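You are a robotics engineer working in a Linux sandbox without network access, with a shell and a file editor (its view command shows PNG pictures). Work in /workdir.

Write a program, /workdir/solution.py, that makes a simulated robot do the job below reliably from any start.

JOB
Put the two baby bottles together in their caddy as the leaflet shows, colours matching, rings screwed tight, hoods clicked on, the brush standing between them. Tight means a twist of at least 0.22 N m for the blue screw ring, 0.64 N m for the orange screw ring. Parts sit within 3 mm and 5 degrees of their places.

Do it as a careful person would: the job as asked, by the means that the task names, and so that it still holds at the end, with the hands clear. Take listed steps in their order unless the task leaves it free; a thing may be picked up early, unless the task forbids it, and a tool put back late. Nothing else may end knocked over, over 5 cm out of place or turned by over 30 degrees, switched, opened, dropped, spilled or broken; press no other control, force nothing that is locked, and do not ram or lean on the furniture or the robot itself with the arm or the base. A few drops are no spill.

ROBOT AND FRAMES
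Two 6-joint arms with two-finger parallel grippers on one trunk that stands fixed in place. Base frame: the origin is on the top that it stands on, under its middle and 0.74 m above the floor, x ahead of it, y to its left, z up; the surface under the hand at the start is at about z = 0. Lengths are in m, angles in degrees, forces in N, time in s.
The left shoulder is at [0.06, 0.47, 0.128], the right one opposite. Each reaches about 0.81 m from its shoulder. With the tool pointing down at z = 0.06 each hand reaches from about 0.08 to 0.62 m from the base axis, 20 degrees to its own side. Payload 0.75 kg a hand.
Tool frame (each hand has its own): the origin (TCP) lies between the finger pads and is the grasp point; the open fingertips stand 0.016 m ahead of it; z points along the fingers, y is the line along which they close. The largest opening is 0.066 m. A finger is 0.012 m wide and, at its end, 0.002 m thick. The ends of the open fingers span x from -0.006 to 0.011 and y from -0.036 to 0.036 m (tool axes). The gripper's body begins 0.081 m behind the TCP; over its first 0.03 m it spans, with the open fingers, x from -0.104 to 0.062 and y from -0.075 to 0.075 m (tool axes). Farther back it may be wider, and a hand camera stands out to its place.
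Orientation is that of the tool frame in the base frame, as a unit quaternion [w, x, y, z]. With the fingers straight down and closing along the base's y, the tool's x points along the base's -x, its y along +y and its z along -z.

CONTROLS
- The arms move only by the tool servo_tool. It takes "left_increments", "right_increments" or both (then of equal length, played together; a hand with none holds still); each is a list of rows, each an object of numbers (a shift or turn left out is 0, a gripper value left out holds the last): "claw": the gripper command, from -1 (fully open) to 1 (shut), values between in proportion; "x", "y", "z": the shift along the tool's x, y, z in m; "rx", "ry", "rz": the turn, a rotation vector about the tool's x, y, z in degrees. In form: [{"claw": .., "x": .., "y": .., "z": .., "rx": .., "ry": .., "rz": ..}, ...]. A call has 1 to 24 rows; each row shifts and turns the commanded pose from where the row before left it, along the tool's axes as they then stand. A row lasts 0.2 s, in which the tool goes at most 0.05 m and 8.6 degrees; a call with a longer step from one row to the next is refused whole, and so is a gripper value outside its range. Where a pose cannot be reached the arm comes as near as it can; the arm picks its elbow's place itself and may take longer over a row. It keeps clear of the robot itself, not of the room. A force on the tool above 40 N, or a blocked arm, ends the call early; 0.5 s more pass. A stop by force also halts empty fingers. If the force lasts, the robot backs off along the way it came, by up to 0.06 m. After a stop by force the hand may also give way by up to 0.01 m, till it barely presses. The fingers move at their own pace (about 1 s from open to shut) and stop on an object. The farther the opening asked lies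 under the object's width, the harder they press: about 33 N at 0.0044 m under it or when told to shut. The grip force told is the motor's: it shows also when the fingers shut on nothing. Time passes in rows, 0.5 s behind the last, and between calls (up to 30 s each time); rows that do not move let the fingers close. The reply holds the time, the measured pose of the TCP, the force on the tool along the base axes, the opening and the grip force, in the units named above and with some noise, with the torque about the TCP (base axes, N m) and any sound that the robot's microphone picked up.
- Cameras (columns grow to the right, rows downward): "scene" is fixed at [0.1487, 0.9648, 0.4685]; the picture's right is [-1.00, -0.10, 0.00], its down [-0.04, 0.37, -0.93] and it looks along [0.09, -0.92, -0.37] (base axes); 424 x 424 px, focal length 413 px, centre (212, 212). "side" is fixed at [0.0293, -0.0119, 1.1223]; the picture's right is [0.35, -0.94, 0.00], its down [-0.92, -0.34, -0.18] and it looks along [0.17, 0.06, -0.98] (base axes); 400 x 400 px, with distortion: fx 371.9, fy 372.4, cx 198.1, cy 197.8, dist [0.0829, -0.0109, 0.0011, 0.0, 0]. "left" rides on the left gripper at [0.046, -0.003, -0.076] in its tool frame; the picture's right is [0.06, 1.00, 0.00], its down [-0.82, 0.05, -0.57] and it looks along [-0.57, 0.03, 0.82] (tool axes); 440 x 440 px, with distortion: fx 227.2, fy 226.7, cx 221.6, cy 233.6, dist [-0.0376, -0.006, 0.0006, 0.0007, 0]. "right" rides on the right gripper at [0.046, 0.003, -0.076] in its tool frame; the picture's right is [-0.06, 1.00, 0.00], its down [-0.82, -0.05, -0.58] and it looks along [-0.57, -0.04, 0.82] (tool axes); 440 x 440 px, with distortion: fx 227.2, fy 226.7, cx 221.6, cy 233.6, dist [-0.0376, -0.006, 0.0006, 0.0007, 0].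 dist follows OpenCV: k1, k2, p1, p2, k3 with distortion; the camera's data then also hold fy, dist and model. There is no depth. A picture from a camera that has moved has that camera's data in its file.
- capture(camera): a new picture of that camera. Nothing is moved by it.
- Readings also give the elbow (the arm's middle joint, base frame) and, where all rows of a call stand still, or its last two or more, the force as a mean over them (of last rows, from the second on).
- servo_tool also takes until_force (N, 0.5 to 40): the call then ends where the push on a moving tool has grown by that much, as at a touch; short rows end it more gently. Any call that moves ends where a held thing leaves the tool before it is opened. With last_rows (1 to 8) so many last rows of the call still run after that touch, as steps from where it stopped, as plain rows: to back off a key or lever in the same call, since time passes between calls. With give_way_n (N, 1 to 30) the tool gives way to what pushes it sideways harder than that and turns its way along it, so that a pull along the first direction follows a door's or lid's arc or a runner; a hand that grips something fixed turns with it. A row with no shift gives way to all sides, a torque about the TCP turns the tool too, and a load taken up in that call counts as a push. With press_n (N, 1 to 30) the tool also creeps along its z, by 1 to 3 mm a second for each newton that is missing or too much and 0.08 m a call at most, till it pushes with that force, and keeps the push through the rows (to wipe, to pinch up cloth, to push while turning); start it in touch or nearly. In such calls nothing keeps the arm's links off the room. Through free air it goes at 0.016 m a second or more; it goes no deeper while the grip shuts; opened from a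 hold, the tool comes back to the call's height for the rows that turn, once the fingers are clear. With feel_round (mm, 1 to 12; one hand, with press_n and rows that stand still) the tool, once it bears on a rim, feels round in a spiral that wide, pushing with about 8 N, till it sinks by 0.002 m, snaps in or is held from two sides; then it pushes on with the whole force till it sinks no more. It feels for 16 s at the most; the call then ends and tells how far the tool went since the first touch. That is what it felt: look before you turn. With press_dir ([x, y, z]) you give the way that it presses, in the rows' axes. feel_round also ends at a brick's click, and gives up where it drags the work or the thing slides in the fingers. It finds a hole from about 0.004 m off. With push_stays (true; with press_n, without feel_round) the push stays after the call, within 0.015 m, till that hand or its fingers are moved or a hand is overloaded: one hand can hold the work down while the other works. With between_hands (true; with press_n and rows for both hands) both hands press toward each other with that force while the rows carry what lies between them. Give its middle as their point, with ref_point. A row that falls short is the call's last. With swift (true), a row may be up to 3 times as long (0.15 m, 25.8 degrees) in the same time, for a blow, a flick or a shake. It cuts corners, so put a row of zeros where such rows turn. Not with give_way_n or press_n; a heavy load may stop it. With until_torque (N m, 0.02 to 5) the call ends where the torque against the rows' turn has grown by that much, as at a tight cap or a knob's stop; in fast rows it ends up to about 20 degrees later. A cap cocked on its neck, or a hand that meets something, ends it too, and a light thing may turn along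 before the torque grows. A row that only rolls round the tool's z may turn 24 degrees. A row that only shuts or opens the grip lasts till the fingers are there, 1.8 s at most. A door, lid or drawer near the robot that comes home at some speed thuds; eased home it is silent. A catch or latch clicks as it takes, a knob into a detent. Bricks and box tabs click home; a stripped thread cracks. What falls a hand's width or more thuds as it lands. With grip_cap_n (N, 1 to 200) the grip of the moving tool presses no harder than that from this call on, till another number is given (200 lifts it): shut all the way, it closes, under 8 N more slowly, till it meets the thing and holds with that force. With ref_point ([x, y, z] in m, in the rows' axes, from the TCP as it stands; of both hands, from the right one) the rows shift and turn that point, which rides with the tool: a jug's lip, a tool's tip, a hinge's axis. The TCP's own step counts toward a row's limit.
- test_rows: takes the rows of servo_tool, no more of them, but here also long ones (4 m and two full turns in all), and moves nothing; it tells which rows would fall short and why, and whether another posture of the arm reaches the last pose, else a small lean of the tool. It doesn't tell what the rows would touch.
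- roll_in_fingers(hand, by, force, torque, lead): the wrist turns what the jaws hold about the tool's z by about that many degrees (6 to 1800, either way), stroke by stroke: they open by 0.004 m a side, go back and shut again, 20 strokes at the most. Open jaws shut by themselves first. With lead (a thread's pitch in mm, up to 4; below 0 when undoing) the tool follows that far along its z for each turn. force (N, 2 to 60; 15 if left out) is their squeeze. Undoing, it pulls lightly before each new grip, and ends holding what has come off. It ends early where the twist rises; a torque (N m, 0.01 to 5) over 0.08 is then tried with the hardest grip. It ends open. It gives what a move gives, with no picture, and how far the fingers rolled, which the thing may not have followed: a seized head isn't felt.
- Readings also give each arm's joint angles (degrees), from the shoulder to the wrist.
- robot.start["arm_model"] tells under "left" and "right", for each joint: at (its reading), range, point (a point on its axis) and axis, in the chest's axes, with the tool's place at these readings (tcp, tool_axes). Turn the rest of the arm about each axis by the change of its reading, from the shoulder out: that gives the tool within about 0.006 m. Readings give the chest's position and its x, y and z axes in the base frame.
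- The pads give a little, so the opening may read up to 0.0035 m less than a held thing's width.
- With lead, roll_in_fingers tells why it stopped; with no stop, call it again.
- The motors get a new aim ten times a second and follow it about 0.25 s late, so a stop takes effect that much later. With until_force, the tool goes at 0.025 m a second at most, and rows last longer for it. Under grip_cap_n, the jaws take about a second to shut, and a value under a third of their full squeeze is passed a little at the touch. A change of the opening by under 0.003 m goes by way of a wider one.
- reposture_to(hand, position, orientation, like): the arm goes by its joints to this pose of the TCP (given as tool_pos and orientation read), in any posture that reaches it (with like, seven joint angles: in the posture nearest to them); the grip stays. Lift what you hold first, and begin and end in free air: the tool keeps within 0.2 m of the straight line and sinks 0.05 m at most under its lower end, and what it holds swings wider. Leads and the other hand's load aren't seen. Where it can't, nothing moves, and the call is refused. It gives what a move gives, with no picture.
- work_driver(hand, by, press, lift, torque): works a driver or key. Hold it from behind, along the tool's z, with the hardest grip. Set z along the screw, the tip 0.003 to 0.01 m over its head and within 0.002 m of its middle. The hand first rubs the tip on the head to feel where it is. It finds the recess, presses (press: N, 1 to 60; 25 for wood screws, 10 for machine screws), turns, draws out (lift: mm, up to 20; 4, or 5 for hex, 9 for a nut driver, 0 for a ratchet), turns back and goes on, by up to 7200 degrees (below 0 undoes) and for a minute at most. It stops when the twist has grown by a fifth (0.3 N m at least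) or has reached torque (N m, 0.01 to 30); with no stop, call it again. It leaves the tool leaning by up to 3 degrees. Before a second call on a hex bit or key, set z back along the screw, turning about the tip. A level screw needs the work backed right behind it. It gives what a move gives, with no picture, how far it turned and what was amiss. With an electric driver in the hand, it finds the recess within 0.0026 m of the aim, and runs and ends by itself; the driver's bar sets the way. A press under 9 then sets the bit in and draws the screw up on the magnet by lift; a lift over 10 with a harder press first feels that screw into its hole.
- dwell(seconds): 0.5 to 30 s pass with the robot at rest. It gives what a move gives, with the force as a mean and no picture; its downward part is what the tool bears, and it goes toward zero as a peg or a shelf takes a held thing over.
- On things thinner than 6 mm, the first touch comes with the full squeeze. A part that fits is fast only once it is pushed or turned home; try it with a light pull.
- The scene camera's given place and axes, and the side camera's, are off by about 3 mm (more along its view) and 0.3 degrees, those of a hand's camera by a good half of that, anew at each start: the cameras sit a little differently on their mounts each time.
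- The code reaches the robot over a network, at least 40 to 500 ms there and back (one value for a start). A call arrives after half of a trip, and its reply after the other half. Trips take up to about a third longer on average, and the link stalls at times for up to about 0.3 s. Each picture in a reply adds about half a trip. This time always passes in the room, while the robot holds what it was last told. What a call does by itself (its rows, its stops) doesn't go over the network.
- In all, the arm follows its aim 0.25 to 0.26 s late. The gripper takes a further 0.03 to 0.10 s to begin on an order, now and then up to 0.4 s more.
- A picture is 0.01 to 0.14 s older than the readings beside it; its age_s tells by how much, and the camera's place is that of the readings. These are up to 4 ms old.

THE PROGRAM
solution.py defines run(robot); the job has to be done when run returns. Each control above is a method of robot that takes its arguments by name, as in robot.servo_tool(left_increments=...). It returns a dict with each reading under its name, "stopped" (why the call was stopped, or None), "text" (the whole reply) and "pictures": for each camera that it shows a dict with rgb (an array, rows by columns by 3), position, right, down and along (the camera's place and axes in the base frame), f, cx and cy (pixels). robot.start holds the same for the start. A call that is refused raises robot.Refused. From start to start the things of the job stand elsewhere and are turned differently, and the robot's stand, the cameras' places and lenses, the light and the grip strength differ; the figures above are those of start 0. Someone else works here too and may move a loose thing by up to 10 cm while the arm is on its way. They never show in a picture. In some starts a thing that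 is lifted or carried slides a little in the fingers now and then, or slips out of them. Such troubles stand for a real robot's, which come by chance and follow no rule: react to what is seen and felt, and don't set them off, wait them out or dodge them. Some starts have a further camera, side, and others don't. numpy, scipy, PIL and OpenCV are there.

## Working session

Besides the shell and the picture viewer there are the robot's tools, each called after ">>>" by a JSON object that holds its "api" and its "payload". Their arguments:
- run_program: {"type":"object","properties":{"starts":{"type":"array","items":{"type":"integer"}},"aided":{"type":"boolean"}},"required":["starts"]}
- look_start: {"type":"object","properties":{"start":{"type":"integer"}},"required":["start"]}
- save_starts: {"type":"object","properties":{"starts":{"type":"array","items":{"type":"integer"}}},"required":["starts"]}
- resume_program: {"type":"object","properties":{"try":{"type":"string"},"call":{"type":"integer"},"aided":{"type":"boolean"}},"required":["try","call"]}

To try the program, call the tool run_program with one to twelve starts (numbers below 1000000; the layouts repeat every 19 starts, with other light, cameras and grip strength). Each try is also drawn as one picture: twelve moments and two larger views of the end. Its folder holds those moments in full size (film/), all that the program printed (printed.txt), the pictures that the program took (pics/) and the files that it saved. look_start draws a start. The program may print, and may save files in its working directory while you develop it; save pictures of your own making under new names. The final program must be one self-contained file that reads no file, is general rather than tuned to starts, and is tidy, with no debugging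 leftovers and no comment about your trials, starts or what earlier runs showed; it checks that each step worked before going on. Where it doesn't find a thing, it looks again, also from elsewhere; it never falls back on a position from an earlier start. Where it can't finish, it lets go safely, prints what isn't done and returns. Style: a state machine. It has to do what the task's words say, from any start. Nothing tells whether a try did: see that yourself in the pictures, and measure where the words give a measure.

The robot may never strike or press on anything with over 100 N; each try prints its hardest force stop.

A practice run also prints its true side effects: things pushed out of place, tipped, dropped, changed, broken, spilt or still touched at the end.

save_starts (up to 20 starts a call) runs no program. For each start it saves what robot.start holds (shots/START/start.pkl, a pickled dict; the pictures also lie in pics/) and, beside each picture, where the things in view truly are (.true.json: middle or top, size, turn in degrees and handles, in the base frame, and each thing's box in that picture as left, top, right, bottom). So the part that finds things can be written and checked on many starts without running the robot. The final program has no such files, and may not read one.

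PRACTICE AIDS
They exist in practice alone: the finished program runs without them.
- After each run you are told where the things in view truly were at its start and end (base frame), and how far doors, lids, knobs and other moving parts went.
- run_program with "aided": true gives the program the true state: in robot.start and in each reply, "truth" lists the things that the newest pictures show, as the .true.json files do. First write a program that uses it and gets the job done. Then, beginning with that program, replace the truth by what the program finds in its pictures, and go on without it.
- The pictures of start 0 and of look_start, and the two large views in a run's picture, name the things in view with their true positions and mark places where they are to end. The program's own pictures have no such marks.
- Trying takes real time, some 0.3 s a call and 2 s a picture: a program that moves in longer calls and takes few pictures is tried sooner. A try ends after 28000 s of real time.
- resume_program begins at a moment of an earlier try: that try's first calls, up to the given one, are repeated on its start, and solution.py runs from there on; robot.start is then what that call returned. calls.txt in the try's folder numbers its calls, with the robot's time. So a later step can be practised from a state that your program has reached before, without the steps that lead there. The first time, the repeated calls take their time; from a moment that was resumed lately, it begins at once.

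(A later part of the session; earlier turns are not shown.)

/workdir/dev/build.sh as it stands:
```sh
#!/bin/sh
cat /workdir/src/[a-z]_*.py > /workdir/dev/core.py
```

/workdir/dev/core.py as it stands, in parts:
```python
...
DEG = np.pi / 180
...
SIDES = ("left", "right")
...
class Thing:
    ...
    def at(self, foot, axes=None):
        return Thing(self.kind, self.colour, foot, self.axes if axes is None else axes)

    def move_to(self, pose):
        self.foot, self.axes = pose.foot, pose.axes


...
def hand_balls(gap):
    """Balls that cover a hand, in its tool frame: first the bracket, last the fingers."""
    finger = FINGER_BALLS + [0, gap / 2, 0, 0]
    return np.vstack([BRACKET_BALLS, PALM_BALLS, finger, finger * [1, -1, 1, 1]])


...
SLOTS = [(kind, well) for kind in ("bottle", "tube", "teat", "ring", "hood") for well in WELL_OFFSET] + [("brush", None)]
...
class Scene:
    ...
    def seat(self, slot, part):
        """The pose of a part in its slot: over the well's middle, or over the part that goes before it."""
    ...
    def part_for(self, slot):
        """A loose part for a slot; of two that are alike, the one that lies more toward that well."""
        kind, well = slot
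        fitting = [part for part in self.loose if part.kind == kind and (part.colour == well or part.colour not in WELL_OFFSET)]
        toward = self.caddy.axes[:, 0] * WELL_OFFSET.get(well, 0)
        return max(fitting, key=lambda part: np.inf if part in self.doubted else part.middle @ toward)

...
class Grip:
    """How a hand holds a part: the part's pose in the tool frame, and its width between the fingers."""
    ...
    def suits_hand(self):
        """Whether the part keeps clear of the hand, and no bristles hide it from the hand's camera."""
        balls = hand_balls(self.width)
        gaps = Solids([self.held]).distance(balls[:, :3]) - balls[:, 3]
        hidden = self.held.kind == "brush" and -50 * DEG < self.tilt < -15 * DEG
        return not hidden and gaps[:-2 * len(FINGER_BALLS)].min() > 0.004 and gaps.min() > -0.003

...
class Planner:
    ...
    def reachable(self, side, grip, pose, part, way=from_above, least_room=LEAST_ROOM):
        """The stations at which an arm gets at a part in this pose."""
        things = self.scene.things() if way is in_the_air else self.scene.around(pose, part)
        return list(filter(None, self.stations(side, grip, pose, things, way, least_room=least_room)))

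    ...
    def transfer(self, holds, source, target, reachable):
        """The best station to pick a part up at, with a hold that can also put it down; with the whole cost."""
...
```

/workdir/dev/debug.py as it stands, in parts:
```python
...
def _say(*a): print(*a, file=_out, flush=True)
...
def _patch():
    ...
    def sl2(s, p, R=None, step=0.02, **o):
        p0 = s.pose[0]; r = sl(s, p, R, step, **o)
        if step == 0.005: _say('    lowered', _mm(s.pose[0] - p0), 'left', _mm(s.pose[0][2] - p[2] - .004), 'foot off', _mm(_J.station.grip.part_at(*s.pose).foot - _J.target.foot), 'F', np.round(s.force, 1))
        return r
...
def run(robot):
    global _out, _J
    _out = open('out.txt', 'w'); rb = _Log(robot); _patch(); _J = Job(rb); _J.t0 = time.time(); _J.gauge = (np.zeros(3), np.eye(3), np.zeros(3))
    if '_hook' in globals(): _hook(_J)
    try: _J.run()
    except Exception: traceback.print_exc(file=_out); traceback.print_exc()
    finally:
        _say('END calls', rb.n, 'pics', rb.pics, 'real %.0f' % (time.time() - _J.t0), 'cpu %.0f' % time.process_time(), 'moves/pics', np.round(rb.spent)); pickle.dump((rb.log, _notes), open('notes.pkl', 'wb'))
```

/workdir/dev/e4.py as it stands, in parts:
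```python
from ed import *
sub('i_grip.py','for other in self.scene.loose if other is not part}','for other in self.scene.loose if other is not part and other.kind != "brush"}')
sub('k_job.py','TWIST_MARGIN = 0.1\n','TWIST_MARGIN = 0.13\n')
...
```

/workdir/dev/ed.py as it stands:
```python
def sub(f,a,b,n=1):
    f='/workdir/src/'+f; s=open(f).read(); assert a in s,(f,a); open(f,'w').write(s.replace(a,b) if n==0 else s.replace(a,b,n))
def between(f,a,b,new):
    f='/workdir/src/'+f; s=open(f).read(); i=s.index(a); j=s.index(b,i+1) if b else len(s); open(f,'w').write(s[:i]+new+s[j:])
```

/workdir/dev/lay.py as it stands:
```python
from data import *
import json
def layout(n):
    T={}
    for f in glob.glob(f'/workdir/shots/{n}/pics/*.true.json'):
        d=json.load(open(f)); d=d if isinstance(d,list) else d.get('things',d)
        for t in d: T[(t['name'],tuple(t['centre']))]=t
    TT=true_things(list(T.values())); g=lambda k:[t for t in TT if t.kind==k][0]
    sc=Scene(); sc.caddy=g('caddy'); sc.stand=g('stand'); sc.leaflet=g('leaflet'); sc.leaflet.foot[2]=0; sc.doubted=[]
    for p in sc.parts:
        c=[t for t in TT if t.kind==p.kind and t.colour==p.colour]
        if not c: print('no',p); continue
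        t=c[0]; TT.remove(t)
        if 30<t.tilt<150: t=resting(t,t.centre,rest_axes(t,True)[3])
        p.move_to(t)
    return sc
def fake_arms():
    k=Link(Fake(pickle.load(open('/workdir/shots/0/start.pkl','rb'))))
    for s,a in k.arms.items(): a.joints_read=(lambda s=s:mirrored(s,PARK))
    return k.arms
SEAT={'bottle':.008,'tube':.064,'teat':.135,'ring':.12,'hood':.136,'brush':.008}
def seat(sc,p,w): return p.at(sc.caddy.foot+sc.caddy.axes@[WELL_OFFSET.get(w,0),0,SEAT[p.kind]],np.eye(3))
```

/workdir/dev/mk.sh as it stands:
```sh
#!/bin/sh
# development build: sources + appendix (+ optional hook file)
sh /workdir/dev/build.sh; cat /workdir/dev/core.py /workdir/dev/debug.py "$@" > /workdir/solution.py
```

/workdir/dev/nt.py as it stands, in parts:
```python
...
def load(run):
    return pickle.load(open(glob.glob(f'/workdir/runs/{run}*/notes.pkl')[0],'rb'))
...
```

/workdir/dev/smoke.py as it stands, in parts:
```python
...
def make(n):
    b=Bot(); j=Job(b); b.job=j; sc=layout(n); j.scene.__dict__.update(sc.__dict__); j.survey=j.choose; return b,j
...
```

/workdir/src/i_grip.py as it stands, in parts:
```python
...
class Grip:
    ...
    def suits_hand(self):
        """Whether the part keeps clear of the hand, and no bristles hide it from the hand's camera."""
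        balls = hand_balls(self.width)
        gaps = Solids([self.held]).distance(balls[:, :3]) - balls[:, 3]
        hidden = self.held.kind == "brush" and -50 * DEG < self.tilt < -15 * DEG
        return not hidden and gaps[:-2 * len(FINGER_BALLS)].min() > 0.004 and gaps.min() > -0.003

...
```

```bash
cd /workdir/dev; export OMP_NUM_THREADS=1 OPENBLAS_NUM_THREADS=1; cat smoke.py | head -60; cat > t64.py <<'E'
from smoke import *
for n in map(int,sys.argv[1:]):
    b,j=make(n); sc=j.scene; pl=j.planner
    for slot in SLOTS[:-1]:
        p=sc.part_for(slot); p.move_to(sc.seat(slot,p)); sc.seated[slot]=p
    part=sc.part_for(SLOTS[-1]); seat=sc.seat(SLOTS[-1],part); out=[]
    for site in ((0.0152,0.098),(0.0152,0.104),(0.018,0.128)):
        row=[]
        for tilt in (-60,-10,0,10,20,45,60):
            g=Grip(part,*site,tilt*DEG)
            st=g.suits_hand() and pl.transfer([(s,g) for s in SIDES],part,seat,lambda s,g,p:pl.reachable(s,g,p,part))
            row.append('%4.1f'%st.cost if st else '  - ')
        out.append(' '.join(row))
    print('%2d'%n,' | '.join(out))
E
python3 t64.py $(seq 0 18)
```

```text
"""Kinematic fake robot, faked vision: only catches python errors and planning failures."""
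import sys, core
from lay import *
class Bot:
    class Refused(Exception): pass
    def __init__(s):
        s.q={d:mirrored(d,PARK)+USUAL_SAG for d in SIDES}; s.gap={d:.066 for d in SIDES}; s.n=0; s.job=None; s.tw=0; s.start=s.reply(); s.rows=0
    def reply(s,text=''):
        r={'stopped':None,'text':text,'time':s.n}
        for d in SIDES:
            q=s.q[d]-USUAL_SAG; p,R=Chain(d).pose(q)
            r.update({f'{d}_tool_pos':p,f'{d}_orientation':np.roll(Rotation.from_matrix(R).as_quat(),1),f'{d}_finger_gap':s.gap[d],f'{d}_ft_force':[0,0,0],f'{d}_ft_torque':[0,0,-s.tw],f'{d}_joint angles':np.insert(q*JOINT_SIGN[d]/DEG,2,0)})
        return r
    def servo_tool(s,**k):
        s.n+=1
        d='left' if 'left_increments' in k else 'right'
        for row in k[d+'_increments']:
            s.rows+=1
            p,R=Chain(d).pose(s.q[d]); g=lambda *a:np.array([row.get(x,0) for x in a])
            q=Chain(d).posture(p+R@g('x','y','z'),R@turn(g('rx','ry','rz')*DEG),s.q[d][4]<0); assert q is not None; s.q[d]=q
            if 'claw' in row:
                s.gap[d]=(1-row['claw'])/2*.066
                if s.gap[d]==0: s.gap[d]=max(s.job.crew.engaged[d].grip.width-.001,0) if d in s.job.crew.engaged else 0
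        s.tw+=.05*(len(s.job.crew.engaged)==2)
        return s.reply('heard: snap' if s.job.slot and s.job.slot[0]=='hood' and s.n%7==0 else '')
    def reposture_to(s,hand,position,orientation,like):
        s.n+=1; s.q[hand]=np.delete(like,2)*DEG*JOINT_SIGN[hand]; return s.reply()
class V:
    def __init__(s,arm): s.tool=arm.pose; s.eye=s.tool[0]
pics=[0]
def look(s,arm): pics[0]+=1; return V(arm)
Crew.look=look
core.best_fit=lambda g,v,so,reach=0:(g[0][0].at(g[0][0].foot),.9)
core.fitted=lambda t,*a,**k:(t.at(t.foot),.9)
core.held_fit=lambda t,*a,**k:(t.at(t.foot),.9)
core.best_views=lambda v,*a:v
core.tracked_caddy=lambda c,*a:(c.at(c.foot),300,300)
def make(n):
    b=Bot(); j=Job(b); b.job=j; sc=layout(n); j.scene.__dict__.update(sc.__dict__); j.survey=j.choose; return b,j
if __name__=='__main__':
    for n in map(int,sys.argv[1:]):
        b,j=make(n); t=time.time(); pics[0]=0; j.run(); print(n,'calls',b.n,'rows',b.rows,'pics',pics[0],'troubles',j.troubles,'cpu %.0f'%(time.time()-t),flush=True)
 0  2.6  2.3   -    -    -    -   2.8 |  2.6  1.7   -    -    -    -   2.8 |  2.6  2.3   -    -   1.1  2.3  2.6
 1  2.4  1.7  1.6   -    -   3.4  2.5 |  2.4  1.1  0.9   -    -   3.2  2.5 |  2.4  0.6  0.5  0.6  1.1  2.3  2.4
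 2  2.4  1.6  1.7   -    -   3.5  2.5 |  2.4  1.0  0.8   -    -   3.2  2.5 |  2.3  0.6  0.4  0.6  1.0  2.3  2.4
 3  2.5  2.3   -    -    -   3.6  2.7 |  2.5  1.7   -    -    -   3.3  2.6 |  2.5  2.0   -   1.8  1.2  2.3  2.5
 4  2.5  1.8  1.5   -    -   3.6  2.6 |  2.5  1.2  1.2   -    -   3.3  2.6 |  2.5  0.7  1.5  0.6  1.1  2.3  2.5
 5  2.5  1.6  1.1   -    -   3.5  2.7 |  2.5  1.1  0.8   -    -   3.3  2.6 |  2.5  0.6  0.4  0.6  1.0  2.3  2.5
 6   -   1.9  1.5   -    -    -   3.2 |   -   1.4  1.2   -    -    -   3.3 |  3.7  0.8  1.3  0.7  1.1  2.4  3.7
 7  2.4  1.7  1.9   -    -   3.5  2.5 |  2.4  1.2  1.1   -    -   3.2  2.5 |  2.4  0.7  1.0  0.7  1.1  2.3  2.4
 8  2.4  1.8  1.7   -    -   3.4  2.5 |  2.4  1.2  1.0   -    -   3.1  2.5 |  2.4  0.7  1.1  0.6  1.1  2.3  2.4
 9  2.9  2.1   -    -    -    -   2.9 |  2.8  1.5   -    -    -   3.7  3.0 |  2.7  1.5   -   1.2  1.1  2.5  2.7
10  2.9  1.9   -    -    -    -   3.1 |  2.9  1.3   -    -    -    -   3.0 |  2.8  1.2   -   0.9  1.2  2.5  2.8
11  2.9  2.0   -    -    -    -   3.1 |  2.9  1.5   -    -    -    -   3.0 |  2.8  1.1   -   0.9  1.1  2.6  2.8
12  2.7   -    -    -    -   3.8  2.8 |  2.7   -    -    -    -   3.5  2.8 |  2.6   -    -    -   1.3  2.3  2.6
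13   -   1.7  1.6   -    -   3.5  2.9 |   -   1.1  0.8   -    -   3.2  3.0 |   -   0.6  0.4  0.6  1.1  2.3   - 
14  2.6  1.9   -    -    -    -   2.8 |  2.6  1.4   -    -    -    -   2.8 |  2.6  1.3   -   1.2  1.1  2.4  2.6
15  2.4  2.2   -    -    -   3.5  2.5 |  2.4  1.8   -    -    -   3.2  2.5 |  2.4  2.1   -    -   1.2  2.3  2.4
16  2.4  2.7   -    -    -   3.4  2.5 |  2.4  2.5   -    -    -   3.2  2.5 |  2.4   -    -    -   1.2  2.3  2.4
17  2.8  2.1   -    -    -    -   2.9 |  2.8  1.5   -    -    -    -   2.9 |  2.7  1.4   -   1.0  1.1  2.5  2.7
18   -   1.8  1.0   -    -    -   2.8 |   -   1.2  0.8   -    -    -   2.8 |  2.6  0.7  0.4  0.6  1.1  2.4  2.6
```

```bash
cd /workdir/dev; export OMP_NUM_THREADS=1 OPENBLAS_NUM_THREADS=1; cat > brushhook.py <<'E'

_CAP = 2500; _TROUBLES = 12
def _hook(job):
    plan = [((0.018, 0.128), 20), ((0.0152, 0.101), -10), ((0.018, 0.128), 20), ((0.0152, 0.101), 0), ((0.018, 0.128), 10), ((0.0152, 0.101), -10)]
    state = dict(i=0, home=None); slot = SLOTS[-1]; sc = job.scene
    def choose():
        if not sc.known: return job.search
        job.slot = slot; part = [p for p in sc.parts if p.kind == 'brush'][0]
        if state['home'] is None: state['home'] = part.at(part.foot, np.eye(3))
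        if state['i'] >= len(plan): return job.finish
        back = slot in sc.seated
        site, tilt = plan[state['i']]
        if back: del sc.seated[slot]; state['i'] += 1
        target = state['home'] if back else sc.seat(slot, part)
        g = Grip(part, *site, tilt * DEG)
        st = job.planner.transfer([(s, g) for s in SIDES], part, target, lambda s, g, p: job.planner.reachable(s, g, p, part))
        _say('PLAN', site, tilt, 'back' if back else 'SEAT', st and st.cost)
        if not st: state['i'] += 1; return choose
        job.part, job.station, job.target, job.to_seat = part, st, target, not back
        return job.approach
    job.choose = choose
E
sed -i "s/if step == 0.005: _say('    lowered', _mm(s.pose\[0\] - p0), 'left', _mm(s.pose\[0\]\[2\] - p\[2\] - .004)/if step == 0.005: _say('    lowered', _mm(s.pose[0] - p0), 'lag', _mm(s.pose[0][2] - p[2]), 'left', _mm((_J.station.grip.part_at(*s.pose).foot - _J.target.foot)[2])/" debug.py; sh mk.sh brushhook.py; python3 -c "import sys; sys.path.insert(0,'/workdir'); import solution"
```

```text
(no output)
```

>>> {"api": "run_program", "payload": {"starts": [38,12,16,22,24,34,9,1], "aided": true}}

```text
start 38: the program ran to its end; ended at 784 s after 405 calls; force stops 0; side effects: teat brush is still touched; picture: runs/034_start38/film.png
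truly, at the start (base frame, m): bottle caddy middle [0.302, 0.014, 0.015], turned -94.0 degrees; blue feeding bottle middle [0.402, 0.244, 0.059], turned -108.0 degrees; green vent tube middle [0.456, 0.125, 0.038], turned 84.0 degrees; bottle teat middle [0.234, 0.235, 0.022], turned -96.0 degrees; orange feeding bottle middle [0.428, -0.167, 0.059], turned 155.0 degrees; green vent tube middle [0.476, -0.089, 0.038], turned -93.0 degrees; bottle teat middle [0.092, -0.043, 0.022], turned -161.0 degrees; teat brush middle [0.423, 0.041, 0.082], turned -76.0 degrees; blue screw ring middle [0.127, 0.245, 0.014], turned 82.0 degrees; blue bottle hood middle [0.341, 0.386, 0.025], turned -40.0 degrees; orange screw ring middle [0.179, -0.265, 0.014], turned -74.0 degrees; orange bottle hood middle [0.465, -0.278, 0.025], turned 5.0 degrees; drip stand middle [0.423, 0.041, 0.035], turned -76.0 degrees; leaflet middle [0.632, 0.112, 0.133], turned -92.0 degrees
truly, at the end (base frame, m): bottle caddy middle [0.302, 0.014, 0.015], turned -94.0 degrees; blue feeding bottle middle [0.402, 0.244, 0.059], turned -108.0 degrees; green vent tube middle [0.456, 0.125, 0.038], turned 84.0 degrees; bottle teat middle [0.234, 0.235, 0.022], turned -96.0 degrees; orange feeding bottle middle [0.428, -0.167, 0.059], turned 155.0 degrees; green vent tube middle [0.476, -0.089, 0.038], turned -93.0 degrees; bottle teat middle [0.092, -0.043, 0.022], turned -161.0 degrees; teat brush middle [0.423, 0.042, 0.082], turned -77.0 degrees; blue screw ring middle [0.127, 0.245, 0.014], turned 82.0 degrees; blue bottle hood middle [0.341, 0.386, 0.025], turned -40.0 degrees; orange screw ring middle [0.179, -0.265, 0.014], turned -74.0 degrees; orange bottle hood middle [0.465, -0.278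, 0.025], turned 5.0 degrees; drip stand middle [0.424, 0.041, 0.035], turned -76.0 degrees; leaflet middle [0.632, 0.112, 0.133], turned -92.0 degrees; mug middle [0.64, -0.5, 0.048], turned -82.0 degrees
grasp: the fingers did not close on the purple brush
grasp: the fingers did not close on the purple brush
grasp: the fingers did not close on the purple brush
grasp: the fingers did not close on the purple brush
grasp: the fingers did not close on the purple brush
grasp: the fingers did not close on the purple brush
grasp: the fingers did not close on the purple brush
grasp: the fingers did not close on the purple brush
grasp: the fingers did not close on the purple brush
grasp: the fingers did not close on the purple brush
grasp: the fingers did not close on the purple brush
grasp: the fingers did not close on the purple brush
grasp: the fingers did not close on the purple brush
Traceback (most recent call last):
  File "solution.py", line 2184, in run
    try: _J.run()
         ~~~~~~^^
  File "solution.py", line 1769, in run
    state = state()
  File "solution.py", line 2156, in g
    if time.time() - s.t0 > _CAP or s.troubles > _TROUBLES: raise RuntimeError('development cap')
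                                                            ^^^^^^^^^^^^^^^^^^^^^^^^^^^^^^^^^^^^^
RuntimeError: development cap

start 12: the program ran to its end; ended at 798 s after 422 calls; force stops 0; side effects: teat brush is still touched; picture: runs/034_start12/film.png
truly, at the start (base frame, m): bottle caddy middle [0.29, 0.03, 0.015], turned -101.0 degrees; blue feeding bottle middle [0.427, 0.146, 0.059], turned -104.0 degrees; green vent tube middle [0.309, -0.204, 0.038], turned -13.0 degrees; bottle teat middle [0.113, 0.144, 0.022], turned -93.0 degrees; orange feeding bottle middle [0.408, -0.18, 0.059], turned -128.0 degrees; green vent tube middle [0.441, 0.051, 0.014], turned -166.0 degrees; bottle teat middle [0.322, -0.286, 0.022], turned -174.0 degrees; teat brush middle [0.427, -0.018, 0.082], turned -74.0 degrees; blue screw ring middle [0.257, 0.221, 0.014], turned 14.0 degrees; blue bottle hood middle [0.283, 0.321, 0.025], turned -37.0 degrees; orange screw ring middle [0.156, -0.214, 0.014], turned 98.0 degrees; orange bottle hood middle [0.246, -0.299, 0.025], turned 102.0 degrees; drip stand middle [0.427, -0.018, 0.035], turned -74.0 degrees; leaflet middle [0.611, 0.002, 0.133], turned -89.0 degrees
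truly, at the end (base frame, m): bottle caddy middle [0.29, 0.03, 0.015], turned -101.0 degrees; blue feeding bottle middle [0.427, 0.146, 0.059], turned -104.0 degrees; green vent tube middle [0.309, -0.204, 0.038], turned -13.0 degrees; bottle teat middle [0.113, 0.144, 0.022], turned -93.0 degrees; orange feeding bottle middle [0.408, -0.18, 0.059], turned -128.0 degrees; green vent tube middle [0.441, 0.051, 0.014], turned -166.0 degrees; bottle teat middle [0.322, -0.286, 0.022], turned -174.0 degrees; teat brush middle [0.426, -0.018, 0.082], turned -74.0 degrees; blue screw ring middle [0.257, 0.221, 0.014], turned 14.0 degrees; blue bottle hood middle [0.283, 0.321, 0.025], turned -37.0 degrees; orange screw ring middle [0.156, -0.214, 0.014], turned 98.0 degrees; orange bottle hood middle [0.246, -0.299, 0.025], turned 102.0 degrees; drip stand middle [0.427, -0.018, 0.035], turned -74.0 degrees; leaflet middle [0.611, 0.002, 0.133], turned -89.0 degrees
grasp: the fingers did not close on the purple brush
grasp: the fingers did not close on the purple brush
grasp: the fingers did not close on the purple brush
grasp: the fingers did not close on the purple brush
grasp: the fingers did not close on the purple brush
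grasp: the fingers did not close on the purple brush
grasp: the fingers did not close on the purple brush
grasp: the fingers did not close on the purple brush
grasp: the fingers did not close on the purple brush
grasp: the fingers did not close on the purple brush
grasp: the fingers did not close on the purple brush
grasp: the fingers did not close on the purple brush
grasp: the fingers did not close on the purple brush
Traceback (most recent call last):
  File "solution.py", line 2184, in run
    try: _J.run()
         ~~~~~~^^
  File "solution.py", line 1769, in run
    state = state()
  File "solution.py", line 2156, in g
    if time.time() - s.t0 > _CAP or s.troubles > _TROUBLES: raise RuntimeError('development cap')
                                                            ^^^^^^^^^^^^^^^^^^^^^^^^^^^^^^^^^^^^^
RuntimeError: development cap

start 16: the program ran to its end; ended at 812 s after 421 calls; force stops 0; side effects: teat brush is still touched; picture: runs/034_start16/film.png
truly, at the start (base frame, m): bottle caddy middle [0.285, -0.05, 0.015], turned -90.0 degrees; blue feeding bottle middle [0.353, 0.123, 0.059], turned -67.0 degrees; green vent tube middle [0.417, -0.093, 0.05], turned 52.0 degrees; bottle teat middle [0.128, -0.145, 0.022], turned 99.0 degrees; orange feeding bottle middle [0.38, -0.204, 0.059], turned -67.0 degrees; green vent tube middle [0.203, -0.04, 0.038], turned -108.0 degrees; bottle teat middle [0.177, -0.311, 0.022], turned 133.0 degrees; teat brush middle [0.427, -0.028, 0.082], turned -67.0 degrees; blue screw ring middle [0.186, 0.16, 0.014], turned 75.0 degrees; blue bottle hood middle [0.242, 0.261, 0.025], turned 74.0 degrees; orange screw ring middle [0.268, -0.274, 0.014], turned -90.0 degrees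; orange bottle hood middle [0.306, -0.386, 0.025], turned 76.0 degrees; drip stand middle [0.427, -0.028, 0.035], turned -67.0 degrees; leaflet middle [0.612, 0.062, 0.133], turned -89.0 degrees
truly, at the end (base frame, m): bottle caddy middle [0.285, -0.05, 0.015], turned -90.0 degrees; blue feeding bottle middle [0.353, 0.123, 0.059], turned -67.0 degrees; green vent tube middle [0.417, -0.093, 0.05], turned 52.0 degrees; bottle teat middle [0.128, -0.145, 0.022], turned 99.0 degrees; orange feeding bottle middle [0.38, -0.204, 0.059], turned -67.0 degrees; green vent tube middle [0.203, -0.04, 0.038], turned -108.0 degrees; bottle teat middle [0.177, -0.311, 0.022], turned 133.0 degrees; teat brush middle [0.427, -0.026, 0.082], turned -64.0 degrees; blue screw ring middle [0.186, 0.16, 0.014], turned 75.0 degrees; blue bottle hood middle [0.242, 0.261, 0.025], turned 74.0 degrees; orange screw ring middle [0.268, -0.274, 0.014], turned -90.0 degrees; orange bottle hood middle [0.306, -0.386, 0.025], turned 76.0 degrees; drip stand middle [0.427, -0.028, 0.035], turned -67.0 degrees; leaflet middle [0.612, 0.062, 0.133], turned -89.0 degrees
grasp: the fingers did not close on the purple brush
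grasp: the fingers did not close on the purple brush
grasp: the fingers did not close on the purple brush
grasp: the fingers did not close on the purple brush
grasp: the fingers did not close on the purple brush
grasp: the fingers did not close on the purple brush
grasp: the fingers did not close on the purple brush
grasp: the fingers did not close on the purple brush
grasp: the fingers did not close on the purple brush
grasp: the fingers did not close on the purple brush
grasp: the fingers did not close on the purple brush
grasp: the fingers did not close on the purple brush
grasp: the fingers did not close on the purple brush
Traceback (most recent call last):
  File "solution.py", line 2184, in run
    try: _J.run()
         ~~~~~~^^
  File "solution.py", line 1769, in run
    state = state()
  File "solution.py", line 2156, in g
    if time.time() - s.t0 > _CAP or s.troubles > _TROUBLES: raise RuntimeError('development cap')
                                                            ^^^^^^^^^^^^^^^^^^^^^^^^^^^^^^^^^^^^^
RuntimeError: development cap

start 22: the program ran to its end; ended at 730 s after 410 calls; force stops 0; side effects: teat brush is still touched; picture: runs/034_start22/film.png
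truly, at the start (base frame, m): bottle caddy middle [0.286, -0.03, 0.015], turned -93.0 degrees; blue feeding bottle middle [0.439, 0.164, 0.059], turned -121.0 degrees; green vent tube middle [0.18, -0.098, 0.038], turned -32.0 degrees; bottle teat middle [0.165, 0.27, 0.022], turned -8.0 degrees; orange feeding bottle middle [0.263, -0.201, 0.059], turned -102.0 degrees; green vent tube middle [0.459, 0.262, 0.038], turned -149.0 degrees; bottle teat middle [0.059, -0.156, 0.022], turned -17.0 degrees; teat brush middle [0.435, -0.053, 0.082], turned -95.0 degrees; blue screw ring middle [0.268, 0.217, 0.014], turned -39.0 degrees; blue bottle hood middle [0.373, 0.303, 0.025], turned 74.0 degrees; orange screw ring middle [0.192, -0.297, 0.014], turned -83.0 degrees; orange bottle hood middle [0.412, -0.293, 0.025], turned -61.0 degrees; drip stand middle [0.435, -0.053, 0.035], turned -95.0 degrees; leaflet middle [0.607, -0.03, 0.133], turned -90.0 degrees
truly, at the end (base frame, m): bottle caddy middle [0.286, -0.03, 0.015], turned -93.0 degrees; blue feeding bottle middle [0.439, 0.164, 0.059], turned -121.0 degrees; green vent tube middle [0.18, -0.098, 0.038], turned -32.0 degrees; bottle teat middle [0.165, 0.27, 0.022], turned -8.0 degrees; orange feeding bottle middle [0.263, -0.201, 0.059], turned -102.0 degrees; green vent tube middle [0.459, 0.262, 0.038], turned -149.0 degrees; bottle teat middle [0.059, -0.156, 0.022], turned -17.0 degrees; teat brush middle [0.435, -0.052, 0.082], turned -94.0 degrees; blue screw ring middle [0.268, 0.217, 0.014], turned -39.0 degrees; blue bottle hood middle [0.373, 0.303, 0.025], turned 74.0 degrees; orange screw ring middle [0.192, -0.297, 0.014], turned -83.0 degrees; orange bottle hood middle [0.412, -0.293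, 0.025], turned -61.0 degrees; drip stand middle [0.435, -0.053, 0.035], turned -95.0 degrees; leaflet middle [0.607, -0.03, 0.133], turned -90.0 degrees
grasp: the fingers did not close on the purple brush
grasp: the fingers did not close on the purple brush
grasp: the fingers did not close on the purple brush
grasp: the fingers did not close on the purple brush
grasp: the fingers did not close on the purple brush
grasp: the fingers did not close on the purple brush
grasp: the fingers did not close on the purple brush
grasp: the fingers did not close on the purple brush
grasp: the fingers did not close on the purple brush
grasp: the fingers did not close on the purple brush
grasp: the fingers did not close on the purple brush
grasp: the fingers did not close on the purple brush
grasp: the fingers did not close on the purple brush
Traceback (most recent call last):
  File "solution.py", line 2184, in run
    try: _J.run()
         ~~~~~~^^
  File "solution.py", line 1769, in run
    state = state()
  File "solution.py", line 2156, in g
    if time.time() - s.t0 > _CAP or s.troubles > _TROUBLES: raise RuntimeError('development cap')
                                                            ^^^^^^^^^^^^^^^^^^^^^^^^^^^^^^^^^^^^^
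RuntimeError: development cap

start 24: the program ran to its end; ended at 819 s after 385 calls; force stops 0; side effects: teat brush is still touched; picture: runs/034_start24/film.png
truly, at the start (base frame, m): bottle caddy middle [0.217, -0.097, 0.015], turned -93.0 degrees; blue feeding bottle middle [0.338, 0.093, 0.059], turned -110.0 degrees; green vent tube middle [0.255, 0.065, 0.038], turned 74.0 degrees; bottle teat middle [0.247, 0.197, 0.022], turned -96.0 degrees; orange feeding bottle middle [0.4, -0.301, 0.059], turned -61.0 degrees; green vent tube middle [0.328, 0.005, 0.038], turned -89.0 degrees; bottle teat middle [0.032, -0.229, 0.022], turned -122.0 degrees; teat brush middle [0.382, -0.162, 0.082], turned -77.0 degrees; blue screw ring middle [0.152, 0.206, 0.014], turned 95.0 degrees; blue bottle hood middle [0.385, 0.202, 0.025], turned 163.0 degrees; orange screw ring middle [0.181, -0.335, 0.014], turned 61.0 degrees; orange bottle hood middle [0.299, -0.333, 0.025], turned -41.0 degrees; drip stand middle [0.382, -0.162, 0.035], turned -77.0 degrees; leaflet middle [0.544, -0.026, 0.133], turned -90.0 degrees
truly, at the end (base frame, m): bottle caddy middle [0.217, -0.097, 0.015], turned -93.0 degrees; blue feeding bottle middle [0.338, 0.093, 0.059], turned -110.0 degrees; green vent tube middle [0.255, 0.065, 0.038], turned 74.0 degrees; bottle teat middle [0.247, 0.197, 0.022], turned -96.0 degrees; orange feeding bottle middle [0.4, -0.301, 0.059], turned -61.0 degrees; green vent tube middle [0.328, 0.005, 0.038], turned -89.0 degrees; bottle teat middle [0.032, -0.229, 0.022], turned -122.0 degrees; teat brush middle [0.384, -0.16, 0.082], turned -76.0 degrees; blue screw ring middle [0.152, 0.206, 0.014], turned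 95.0 degrees; blue bottle hood middle [0.385, 0.202, 0.025], turned 163.0 degrees; orange screw ring middle [0.181, -0.335, 0.014], turned 61.0 degrees; orange bottle hood middle [0.299, -0.333, 0.025], turned -41.0 degrees; drip stand middle [0.383, -0.162, 0.035], turned -77.0 degrees; leaflet middle [0.544, -0.026, 0.133], turned -90.0 degrees
grasp: the fingers did not close on the purple brush
grasp: the fingers did not close on the purple brush
grasp: the fingers did not close on the purple brush
grasp: the fingers did not close on the purple brush
grasp: the fingers did not close on the purple brush
grasp: the fingers did not close on the purple brush
grasp: the fingers did not close on the purple brush
grasp: the fingers did not close on the purple brush
grasp: the fingers did not close on the purple brush
grasp: the fingers did not close on the purple brush
grasp: the fingers did not close on the purple brush
grasp: the fingers did not close on the purple brush
grasp: the fingers did not close on the purple brush
Traceback (most recent call last):
  File "solution.py", line 2184, in run
    try: _J.run()
         ~~~~~~^^
  File "solution.py", line 1769, in run
    state = state()
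  File "solution.py", line 2156, in g
    if time.time() - s.t0 > _CAP or s.troubles > _TROUBLES: raise RuntimeError('development cap')
                                                            ^^^^^^^^^^^^^^^^^^^^^^^^^^^^^^^^^^^^^
RuntimeError: development cap

start 34: the program ran to its end; ended at 764 s after 404 calls; force stops 0; side effects: teat brush is still touched; picture: runs/034_start34/film.png
truly, at the start (base frame, m): bottle caddy middle [0.277, -0.043, 0.015], turned -89.0 degrees; blue feeding bottle middle [0.354, 0.122, 0.059], turned -72.0 degrees; green vent tube middle [0.435, 0.029, 0.038], turned 6.0 degrees; bottle teat middle [0.11, 0.146, 0.022], turned -9.0 degrees; orange feeding bottle middle [0.333, -0.253, 0.059], turned -74.0 degrees; green vent tube middle [0.224, -0.232, 0.038], turned 22.0 degrees; bottle teat middle [0.082, -0.064, 0.022], turned -140.0 degrees; teat brush middle [0.405, -0.027, 0.082], turned -62.0 degrees; blue screw ring middle [0.271, 0.261, 0.014], turned 113.0 degrees; blue bottle hood middle [0.451, 0.162, 0.025], turned 123.0 degrees; orange screw ring middle [0.127, -0.282, 0.014], turned 179.0 degrees; orange bottle hood middle [0.26, -0.357, 0.025], turned 96.0 degrees; drip stand middle [0.405, -0.027, 0.035], turned -62.0 degrees; leaflet middle [0.632, -0.106, 0.133], turned -89.0 degrees
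truly, at the end (base frame, m): bottle caddy middle [0.277, -0.043, 0.015], turned -89.0 degrees; blue feeding bottle middle [0.354, 0.122, 0.059], turned -72.0 degrees; green vent tube middle [0.435, 0.029, 0.038], turned 6.0 degrees; bottle teat middle [0.11, 0.146, 0.022], turned -9.0 degrees; orange feeding bottle middle [0.333, -0.253, 0.059], turned -74.0 degrees; green vent tube middle [0.224, -0.232, 0.038], turned 22.0 degrees; bottle teat middle [0.082, -0.064, 0.022], turned -140.0 degrees; teat brush middle [0.406, -0.025, 0.082], turned -60.0 degrees; blue screw ring middle [0.271, 0.261, 0.014], turned 113.0 degrees; blue bottle hood middle [0.451, 0.162, 0.025], turned 123.0 degrees; orange screw ring middle [0.127, -0.282, 0.014], turned 179.0 degrees; orange bottle hood middle [0.26, -0.357, 0.025], turned 96.0 degrees; drip stand middle [0.405, -0.026, 0.035], turned -62.0 degrees; leaflet middle [0.632, -0.106, 0.133], turned -89.0 degrees
grasp: the fingers did not close on the purple brush
grasp: the fingers did not close on the purple brush
grasp: the fingers did not close on the purple brush
grasp: the fingers did not close on the purple brush
grasp: the fingers did not close on the purple brush
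grasp: the fingers did not close on the purple brush
grasp: the fingers did not close on the purple brush
grasp: the fingers did not close on the purple brush
grasp: the fingers did not close on the purple brush
grasp: the fingers did not close on the purple brush
grasp: the fingers did not close on the purple brush
grasp: the fingers did not close on the purple brush
grasp: the fingers did not close on the purple brush
Traceback (most recent call last):
  File "solution.py", line 2184, in run
    try: _J.run()
         ~~~~~~^^
  File "solution.py", line 1769, in run
    state = state()
  File "solution.py", line 2156, in g
    if time.time() - s.t0 > _CAP or s.troubles > _TROUBLES: raise RuntimeError('development cap')
                                                            ^^^^^^^^^^^^^^^^^^^^^^^^^^^^^^^^^^^^^
RuntimeError: development cap

start 9: the program ran to its end; ended at 917 s after 419 calls; force stops 0; side effects: teat brush is still touched; picture: runs/034_start9/film.png
truly, at the start (base frame, m): bottle caddy middle [0.24, -0.01, 0.015], turned -80.0 degrees; blue feeding bottle middle [0.406, 0.189, 0.059], turned 21.0 degrees; green vent tube middle [0.413, 0.072, 0.038], turned 176.0 degrees; bottle teat middle [0.219, 0.158, 0.022], turned -133.0 degrees; orange feeding bottle middle [0.358, -0.195, 0.059], turned -50.0 degrees; green vent tube middle [0.119, -0.273, 0.038], turned 164.0 degrees; bottle teat middle [0.017, -0.139, 0.022], turned -78.0 degrees; teat brush middle [0.355, 0.0, 0.082], turned -90.0 degrees; blue screw ring middle [0.125, 0.191, 0.014], turned -43.0 degrees; blue bottle hood middle [0.302, 0.315, 0.025], turned 59.0 degrees; orange screw ring middle [0.203, -0.304, 0.014], turned -31.0 degrees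; orange bottle hood middle [0.3, -0.311, 0.025], turned 113.0 degrees; drip stand middle [0.355, 0.0, 0.035], turned -90.0 degrees; leaflet middle [0.581, 0.052, 0.133], turned -90.0 degrees
truly, at the end (base frame, m): bottle caddy middle [0.24, -0.01, 0.015], turned -80.0 degrees; blue feeding bottle middle [0.406, 0.189, 0.059], turned 21.0 degrees; green vent tube middle [0.413, 0.072, 0.038], turned 176.0 degrees; bottle teat middle [0.219, 0.158, 0.022], turned -133.0 degrees; orange feeding bottle middle [0.358, -0.195, 0.059], turned -50.0 degrees; green vent tube middle [0.119, -0.273, 0.038], turned 164.0 degrees; bottle teat middle [0.017, -0.139, 0.022], turned -78.0 degrees; teat brush middle [0.355, -0.001, 0.082], turned -92.0 degrees; blue screw ring middle [0.125, 0.191, 0.014], turned -43.0 degrees; blue bottle hood middle [0.302, 0.315, 0.025], turned 59.0 degrees; orange screw ring middle [0.203, -0.304, 0.014], turned -31.0 degrees; orange bottle hood middle [0.3, -0.311, 0.025], turned 113.0 degrees; drip stand middle [0.355, 0.0, 0.035], turned -90.0 degrees; leaflet middle [0.581, 0.052, 0.133], turned -90.0 degrees
grasp: the fingers did not close on the purple brush
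grasp: the fingers did not close on the purple brush
grasp: the fingers did not close on the purple brush
grasp: the fingers did not close on the purple brush
grasp: the fingers did not close on the purple brush
grasp: the fingers did not close on the purple brush
grasp: the fingers did not close on the purple brush
grasp: the fingers did not close on the purple brush
grasp: the fingers did not close on the purple brush
grasp: the fingers did not close on the purple brush
grasp: the fingers did not close on the purple brush
grasp: the fingers did not close on the purple brush
grasp: the fingers did not close on the purple brush
Traceback (most recent call last):
  File "solution.py", line 2184, in run
    try: _J.run()
         ~~~~~~^^
  File "solution.py", line 1769, in run
    state = state()
  File "solution.py", line 2156, in g
    if time.time() - s.t0 > _CAP or s.troubles > _TROUBLES: raise RuntimeError('development cap')
                                                            ^^^^^^^^^^^^^^^^^^^^^^^^^^^^^^^^^^^^^
RuntimeError: development cap

start 1: the program ran to its end; ended at 770 s after 392 calls; force stops 0; side effects: teat brush is still touched; picture: runs/034_start1/film.png
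truly, at the start (base frame, m): bottle caddy middle [0.259, -0.048, 0.015], turned -89.0 degrees; blue feeding bottle middle [0.377, 0.107, 0.059], turned 6.0 degrees; green vent tube middle [0.395, 0.0, 0.049], turned 68.0 degrees; bottle teat middle [0.027, 0.202, 0.022], turned -101.0 degrees; orange feeding bottle middle [0.402, -0.255, 0.059], turned -104.0 degrees; green vent tube middle [0.471, 0.056, 0.038], turned -174.0 degrees; bottle teat middle [0.156, -0.161, 0.022], turned -45.0 degrees; teat brush middle [0.39, -0.087, 0.082], turned -110.0 degrees; blue screw ring middle [0.248, 0.157, 0.014], turned 22.0 degrees; blue bottle hood middle [0.35, 0.219, 0.025], turned 95.0 degrees; orange screw ring middle [0.254, -0.34, 0.014], turned 129.0 degrees; orange bottle hood middle [0.409, -0.34, 0.025], turned 72.0 degrees; drip stand middle [0.39, -0.087, 0.035], turned -110.0 degrees; leaflet middle [0.623, -0.01, 0.133], turned -93.0 degrees
truly, at the end (base frame, m): bottle caddy middle [0.259, -0.048, 0.015], turned -89.0 degrees; blue feeding bottle middle [0.377, 0.107, 0.059], turned 6.0 degrees; green vent tube middle [0.396, 0.001, 0.049], turned 67.0 degrees; bottle teat middle [0.027, 0.202, 0.022], turned -101.0 degrees; orange feeding bottle middle [0.402, -0.255, 0.059], turned -104.0 degrees; green vent tube middle [0.471, 0.056, 0.038], turned -174.0 degrees; bottle teat middle [0.156, -0.161, 0.022], turned -45.0 degrees; teat brush middle [0.391, -0.086, 0.082], turned -111.0 degrees; blue screw ring middle [0.248, 0.157, 0.014], turned 22.0 degrees; blue bottle hood middle [0.35, 0.219, 0.025], turned 95.0 degrees; orange screw ring middle [0.254, -0.34, 0.014], turned 129.0 degrees; orange bottle hood middle [0.409, -0.34, 0.025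], turned 72.0 degrees; drip stand middle [0.39, -0.087, 0.035], turned -110.0 degrees; leaflet middle [0.623, -0.01, 0.133], turned -93.0 degrees
grasp: the fingers did not close on the purple brush
grasp: the fingers did not close on the purple brush
grasp: the fingers did not close on the purple brush
grasp: the fingers did not close on the purple brush
grasp: the fingers did not close on the purple brush
grasp: the fingers did not close on the purple brush
grasp: the fingers did not close on the purple brush
grasp: the fingers did not close on the purple brush
grasp: the fingers did not close on the purple brush
grasp: the fingers did not close on the purple brush
grasp: the fingers did not close on the purple brush
grasp: the fingers did not close on the purple brush
grasp: the fingers did not close on the purple brush
Traceback (most recent call last):
  File "solution.py", line 2184, in run
    try: _J.run()
         ~~~~~~^^
  File "solution.py", line 1769, in run
    state = state()
  File "solution.py", line 2156, in g
    if time.time() - s.t0 > _CAP or s.troubles > _TROUBLES: raise RuntimeError('development cap')
                                                            ^^^^^^^^^^^^^^^^^^^^^^^^^^^^^^^^^^^^^
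RuntimeError: development cap
```

```bash
cd /workdir/dev; export OMP_NUM_THREADS=1 OPENBLAS_NUM_THREADS=1; python3 - <<'E'
from nt import *
for s in (38,12,16,22,24,34,9,1):
    log,notes=load(f'034_start{s}')
    print(s,[r[sd+'_finger_gap'] for n,k,r in log for sd in SIDES if any(x.get('claw',0)>.99 for x in k.get(sd+'_increments',[]))])
E
```

```text
38 [0.0127, 0.0126, 0.0125, 0.012, 0.0122, 0.0121, 0.0124, 0.0125, 0.0122, 0.0123, 0.0123, 0.0124, 0.0122]
12 [0.0124, 0.0122, 0.0124, 0.0121, 0.0119, 0.012, 0.0123, 0.0123, 0.0122, 0.0122, 0.0122, 0.0123, 0.0125]
16 [0.0125, 0.0124, 0.0128, 0.0121, 0.0124, 0.0124, 0.0124, 0.0123, 0.0125, 0.0121, 0.0123, 0.0124, 0.0125]
22 [0.012, 0.012, 0.0123, 0.0125, 0.0123, 0.0125, 0.0124, 0.0126, 0.0124, 0.0122, 0.0122, 0.0122, 0.0128]
24 [0.0122, 0.0126, 0.0122, 0.0123, 0.0122, 0.0123, 0.012, 0.0124, 0.0124, 0.0126, 0.0124, 0.0126, 0.0124]
34 [0.0122, 0.0122, 0.0123, 0.0121, 0.0124, 0.0124, 0.0125, 0.0126, 0.0122, 0.0126, 0.0124, 0.0125, 0.0122]
9 [0.0121, 0.0126, 0.0122, 0.0122, 0.0124, 0.0124, 0.0122, 0.0124, 0.0125, 0.0124, 0.0123, 0.0126, 0.0124]
1 [0.0125, 0.0124, 0.0128, 0.0121, 0.0124, 0.0124, 0.0124, 0.0123, 0.0125, 0.0121, 0.0123, 0.0124, 0.0125]
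```

```bash
cd /workdir/dev; export OMP_NUM_THREADS=1 OPENBLAS_NUM_THREADS=1; cat > e1.py <<'E'
from ed import *
sub('i_grip.py','(0.018, 0.128)','(0.0132, 0.128)')
sub('i_grip.py','''        balls = hand_balls(self.width)
''','''        balls = hand_balls(max(self.width, 0.017))
''')
E
python3 e1.py; sed -i 's/0.018, 0.128/0.0132, 0.128/g; s/_TROUBLES = 12/_TROUBLES = 4/' brushhook.py; sed -i 's/(0.018,0.128)/(0.0132,0.128)/' t64.py; sed -i 's/traceback.print_exc(file=_out); traceback.print_exc()/traceback.print_exc(file=_out); print(repr(sys.exc_info()[1]))/' debug.py; sh mk.sh brushhook.py; python3 t64.py 0 12 16
```

```text
 0  2.6  2.3   -    -    -    -   2.8 |  2.6  1.7   -    -    -    -   2.8 |  2.2  2.3   -    -   1.1  1.9  2.3
12  2.7   -    -    -    -   3.8  2.8 |  2.7   -    -    -    -   3.5  2.8 |  2.3   -    -    -   1.3  1.8  2.3
16  2.4  2.7   -    -    -   3.4  2.5 |  2.4  2.5   -    -    -   3.2  2.5 |  2.1   -    -    -   1.2  1.8  2.1
```

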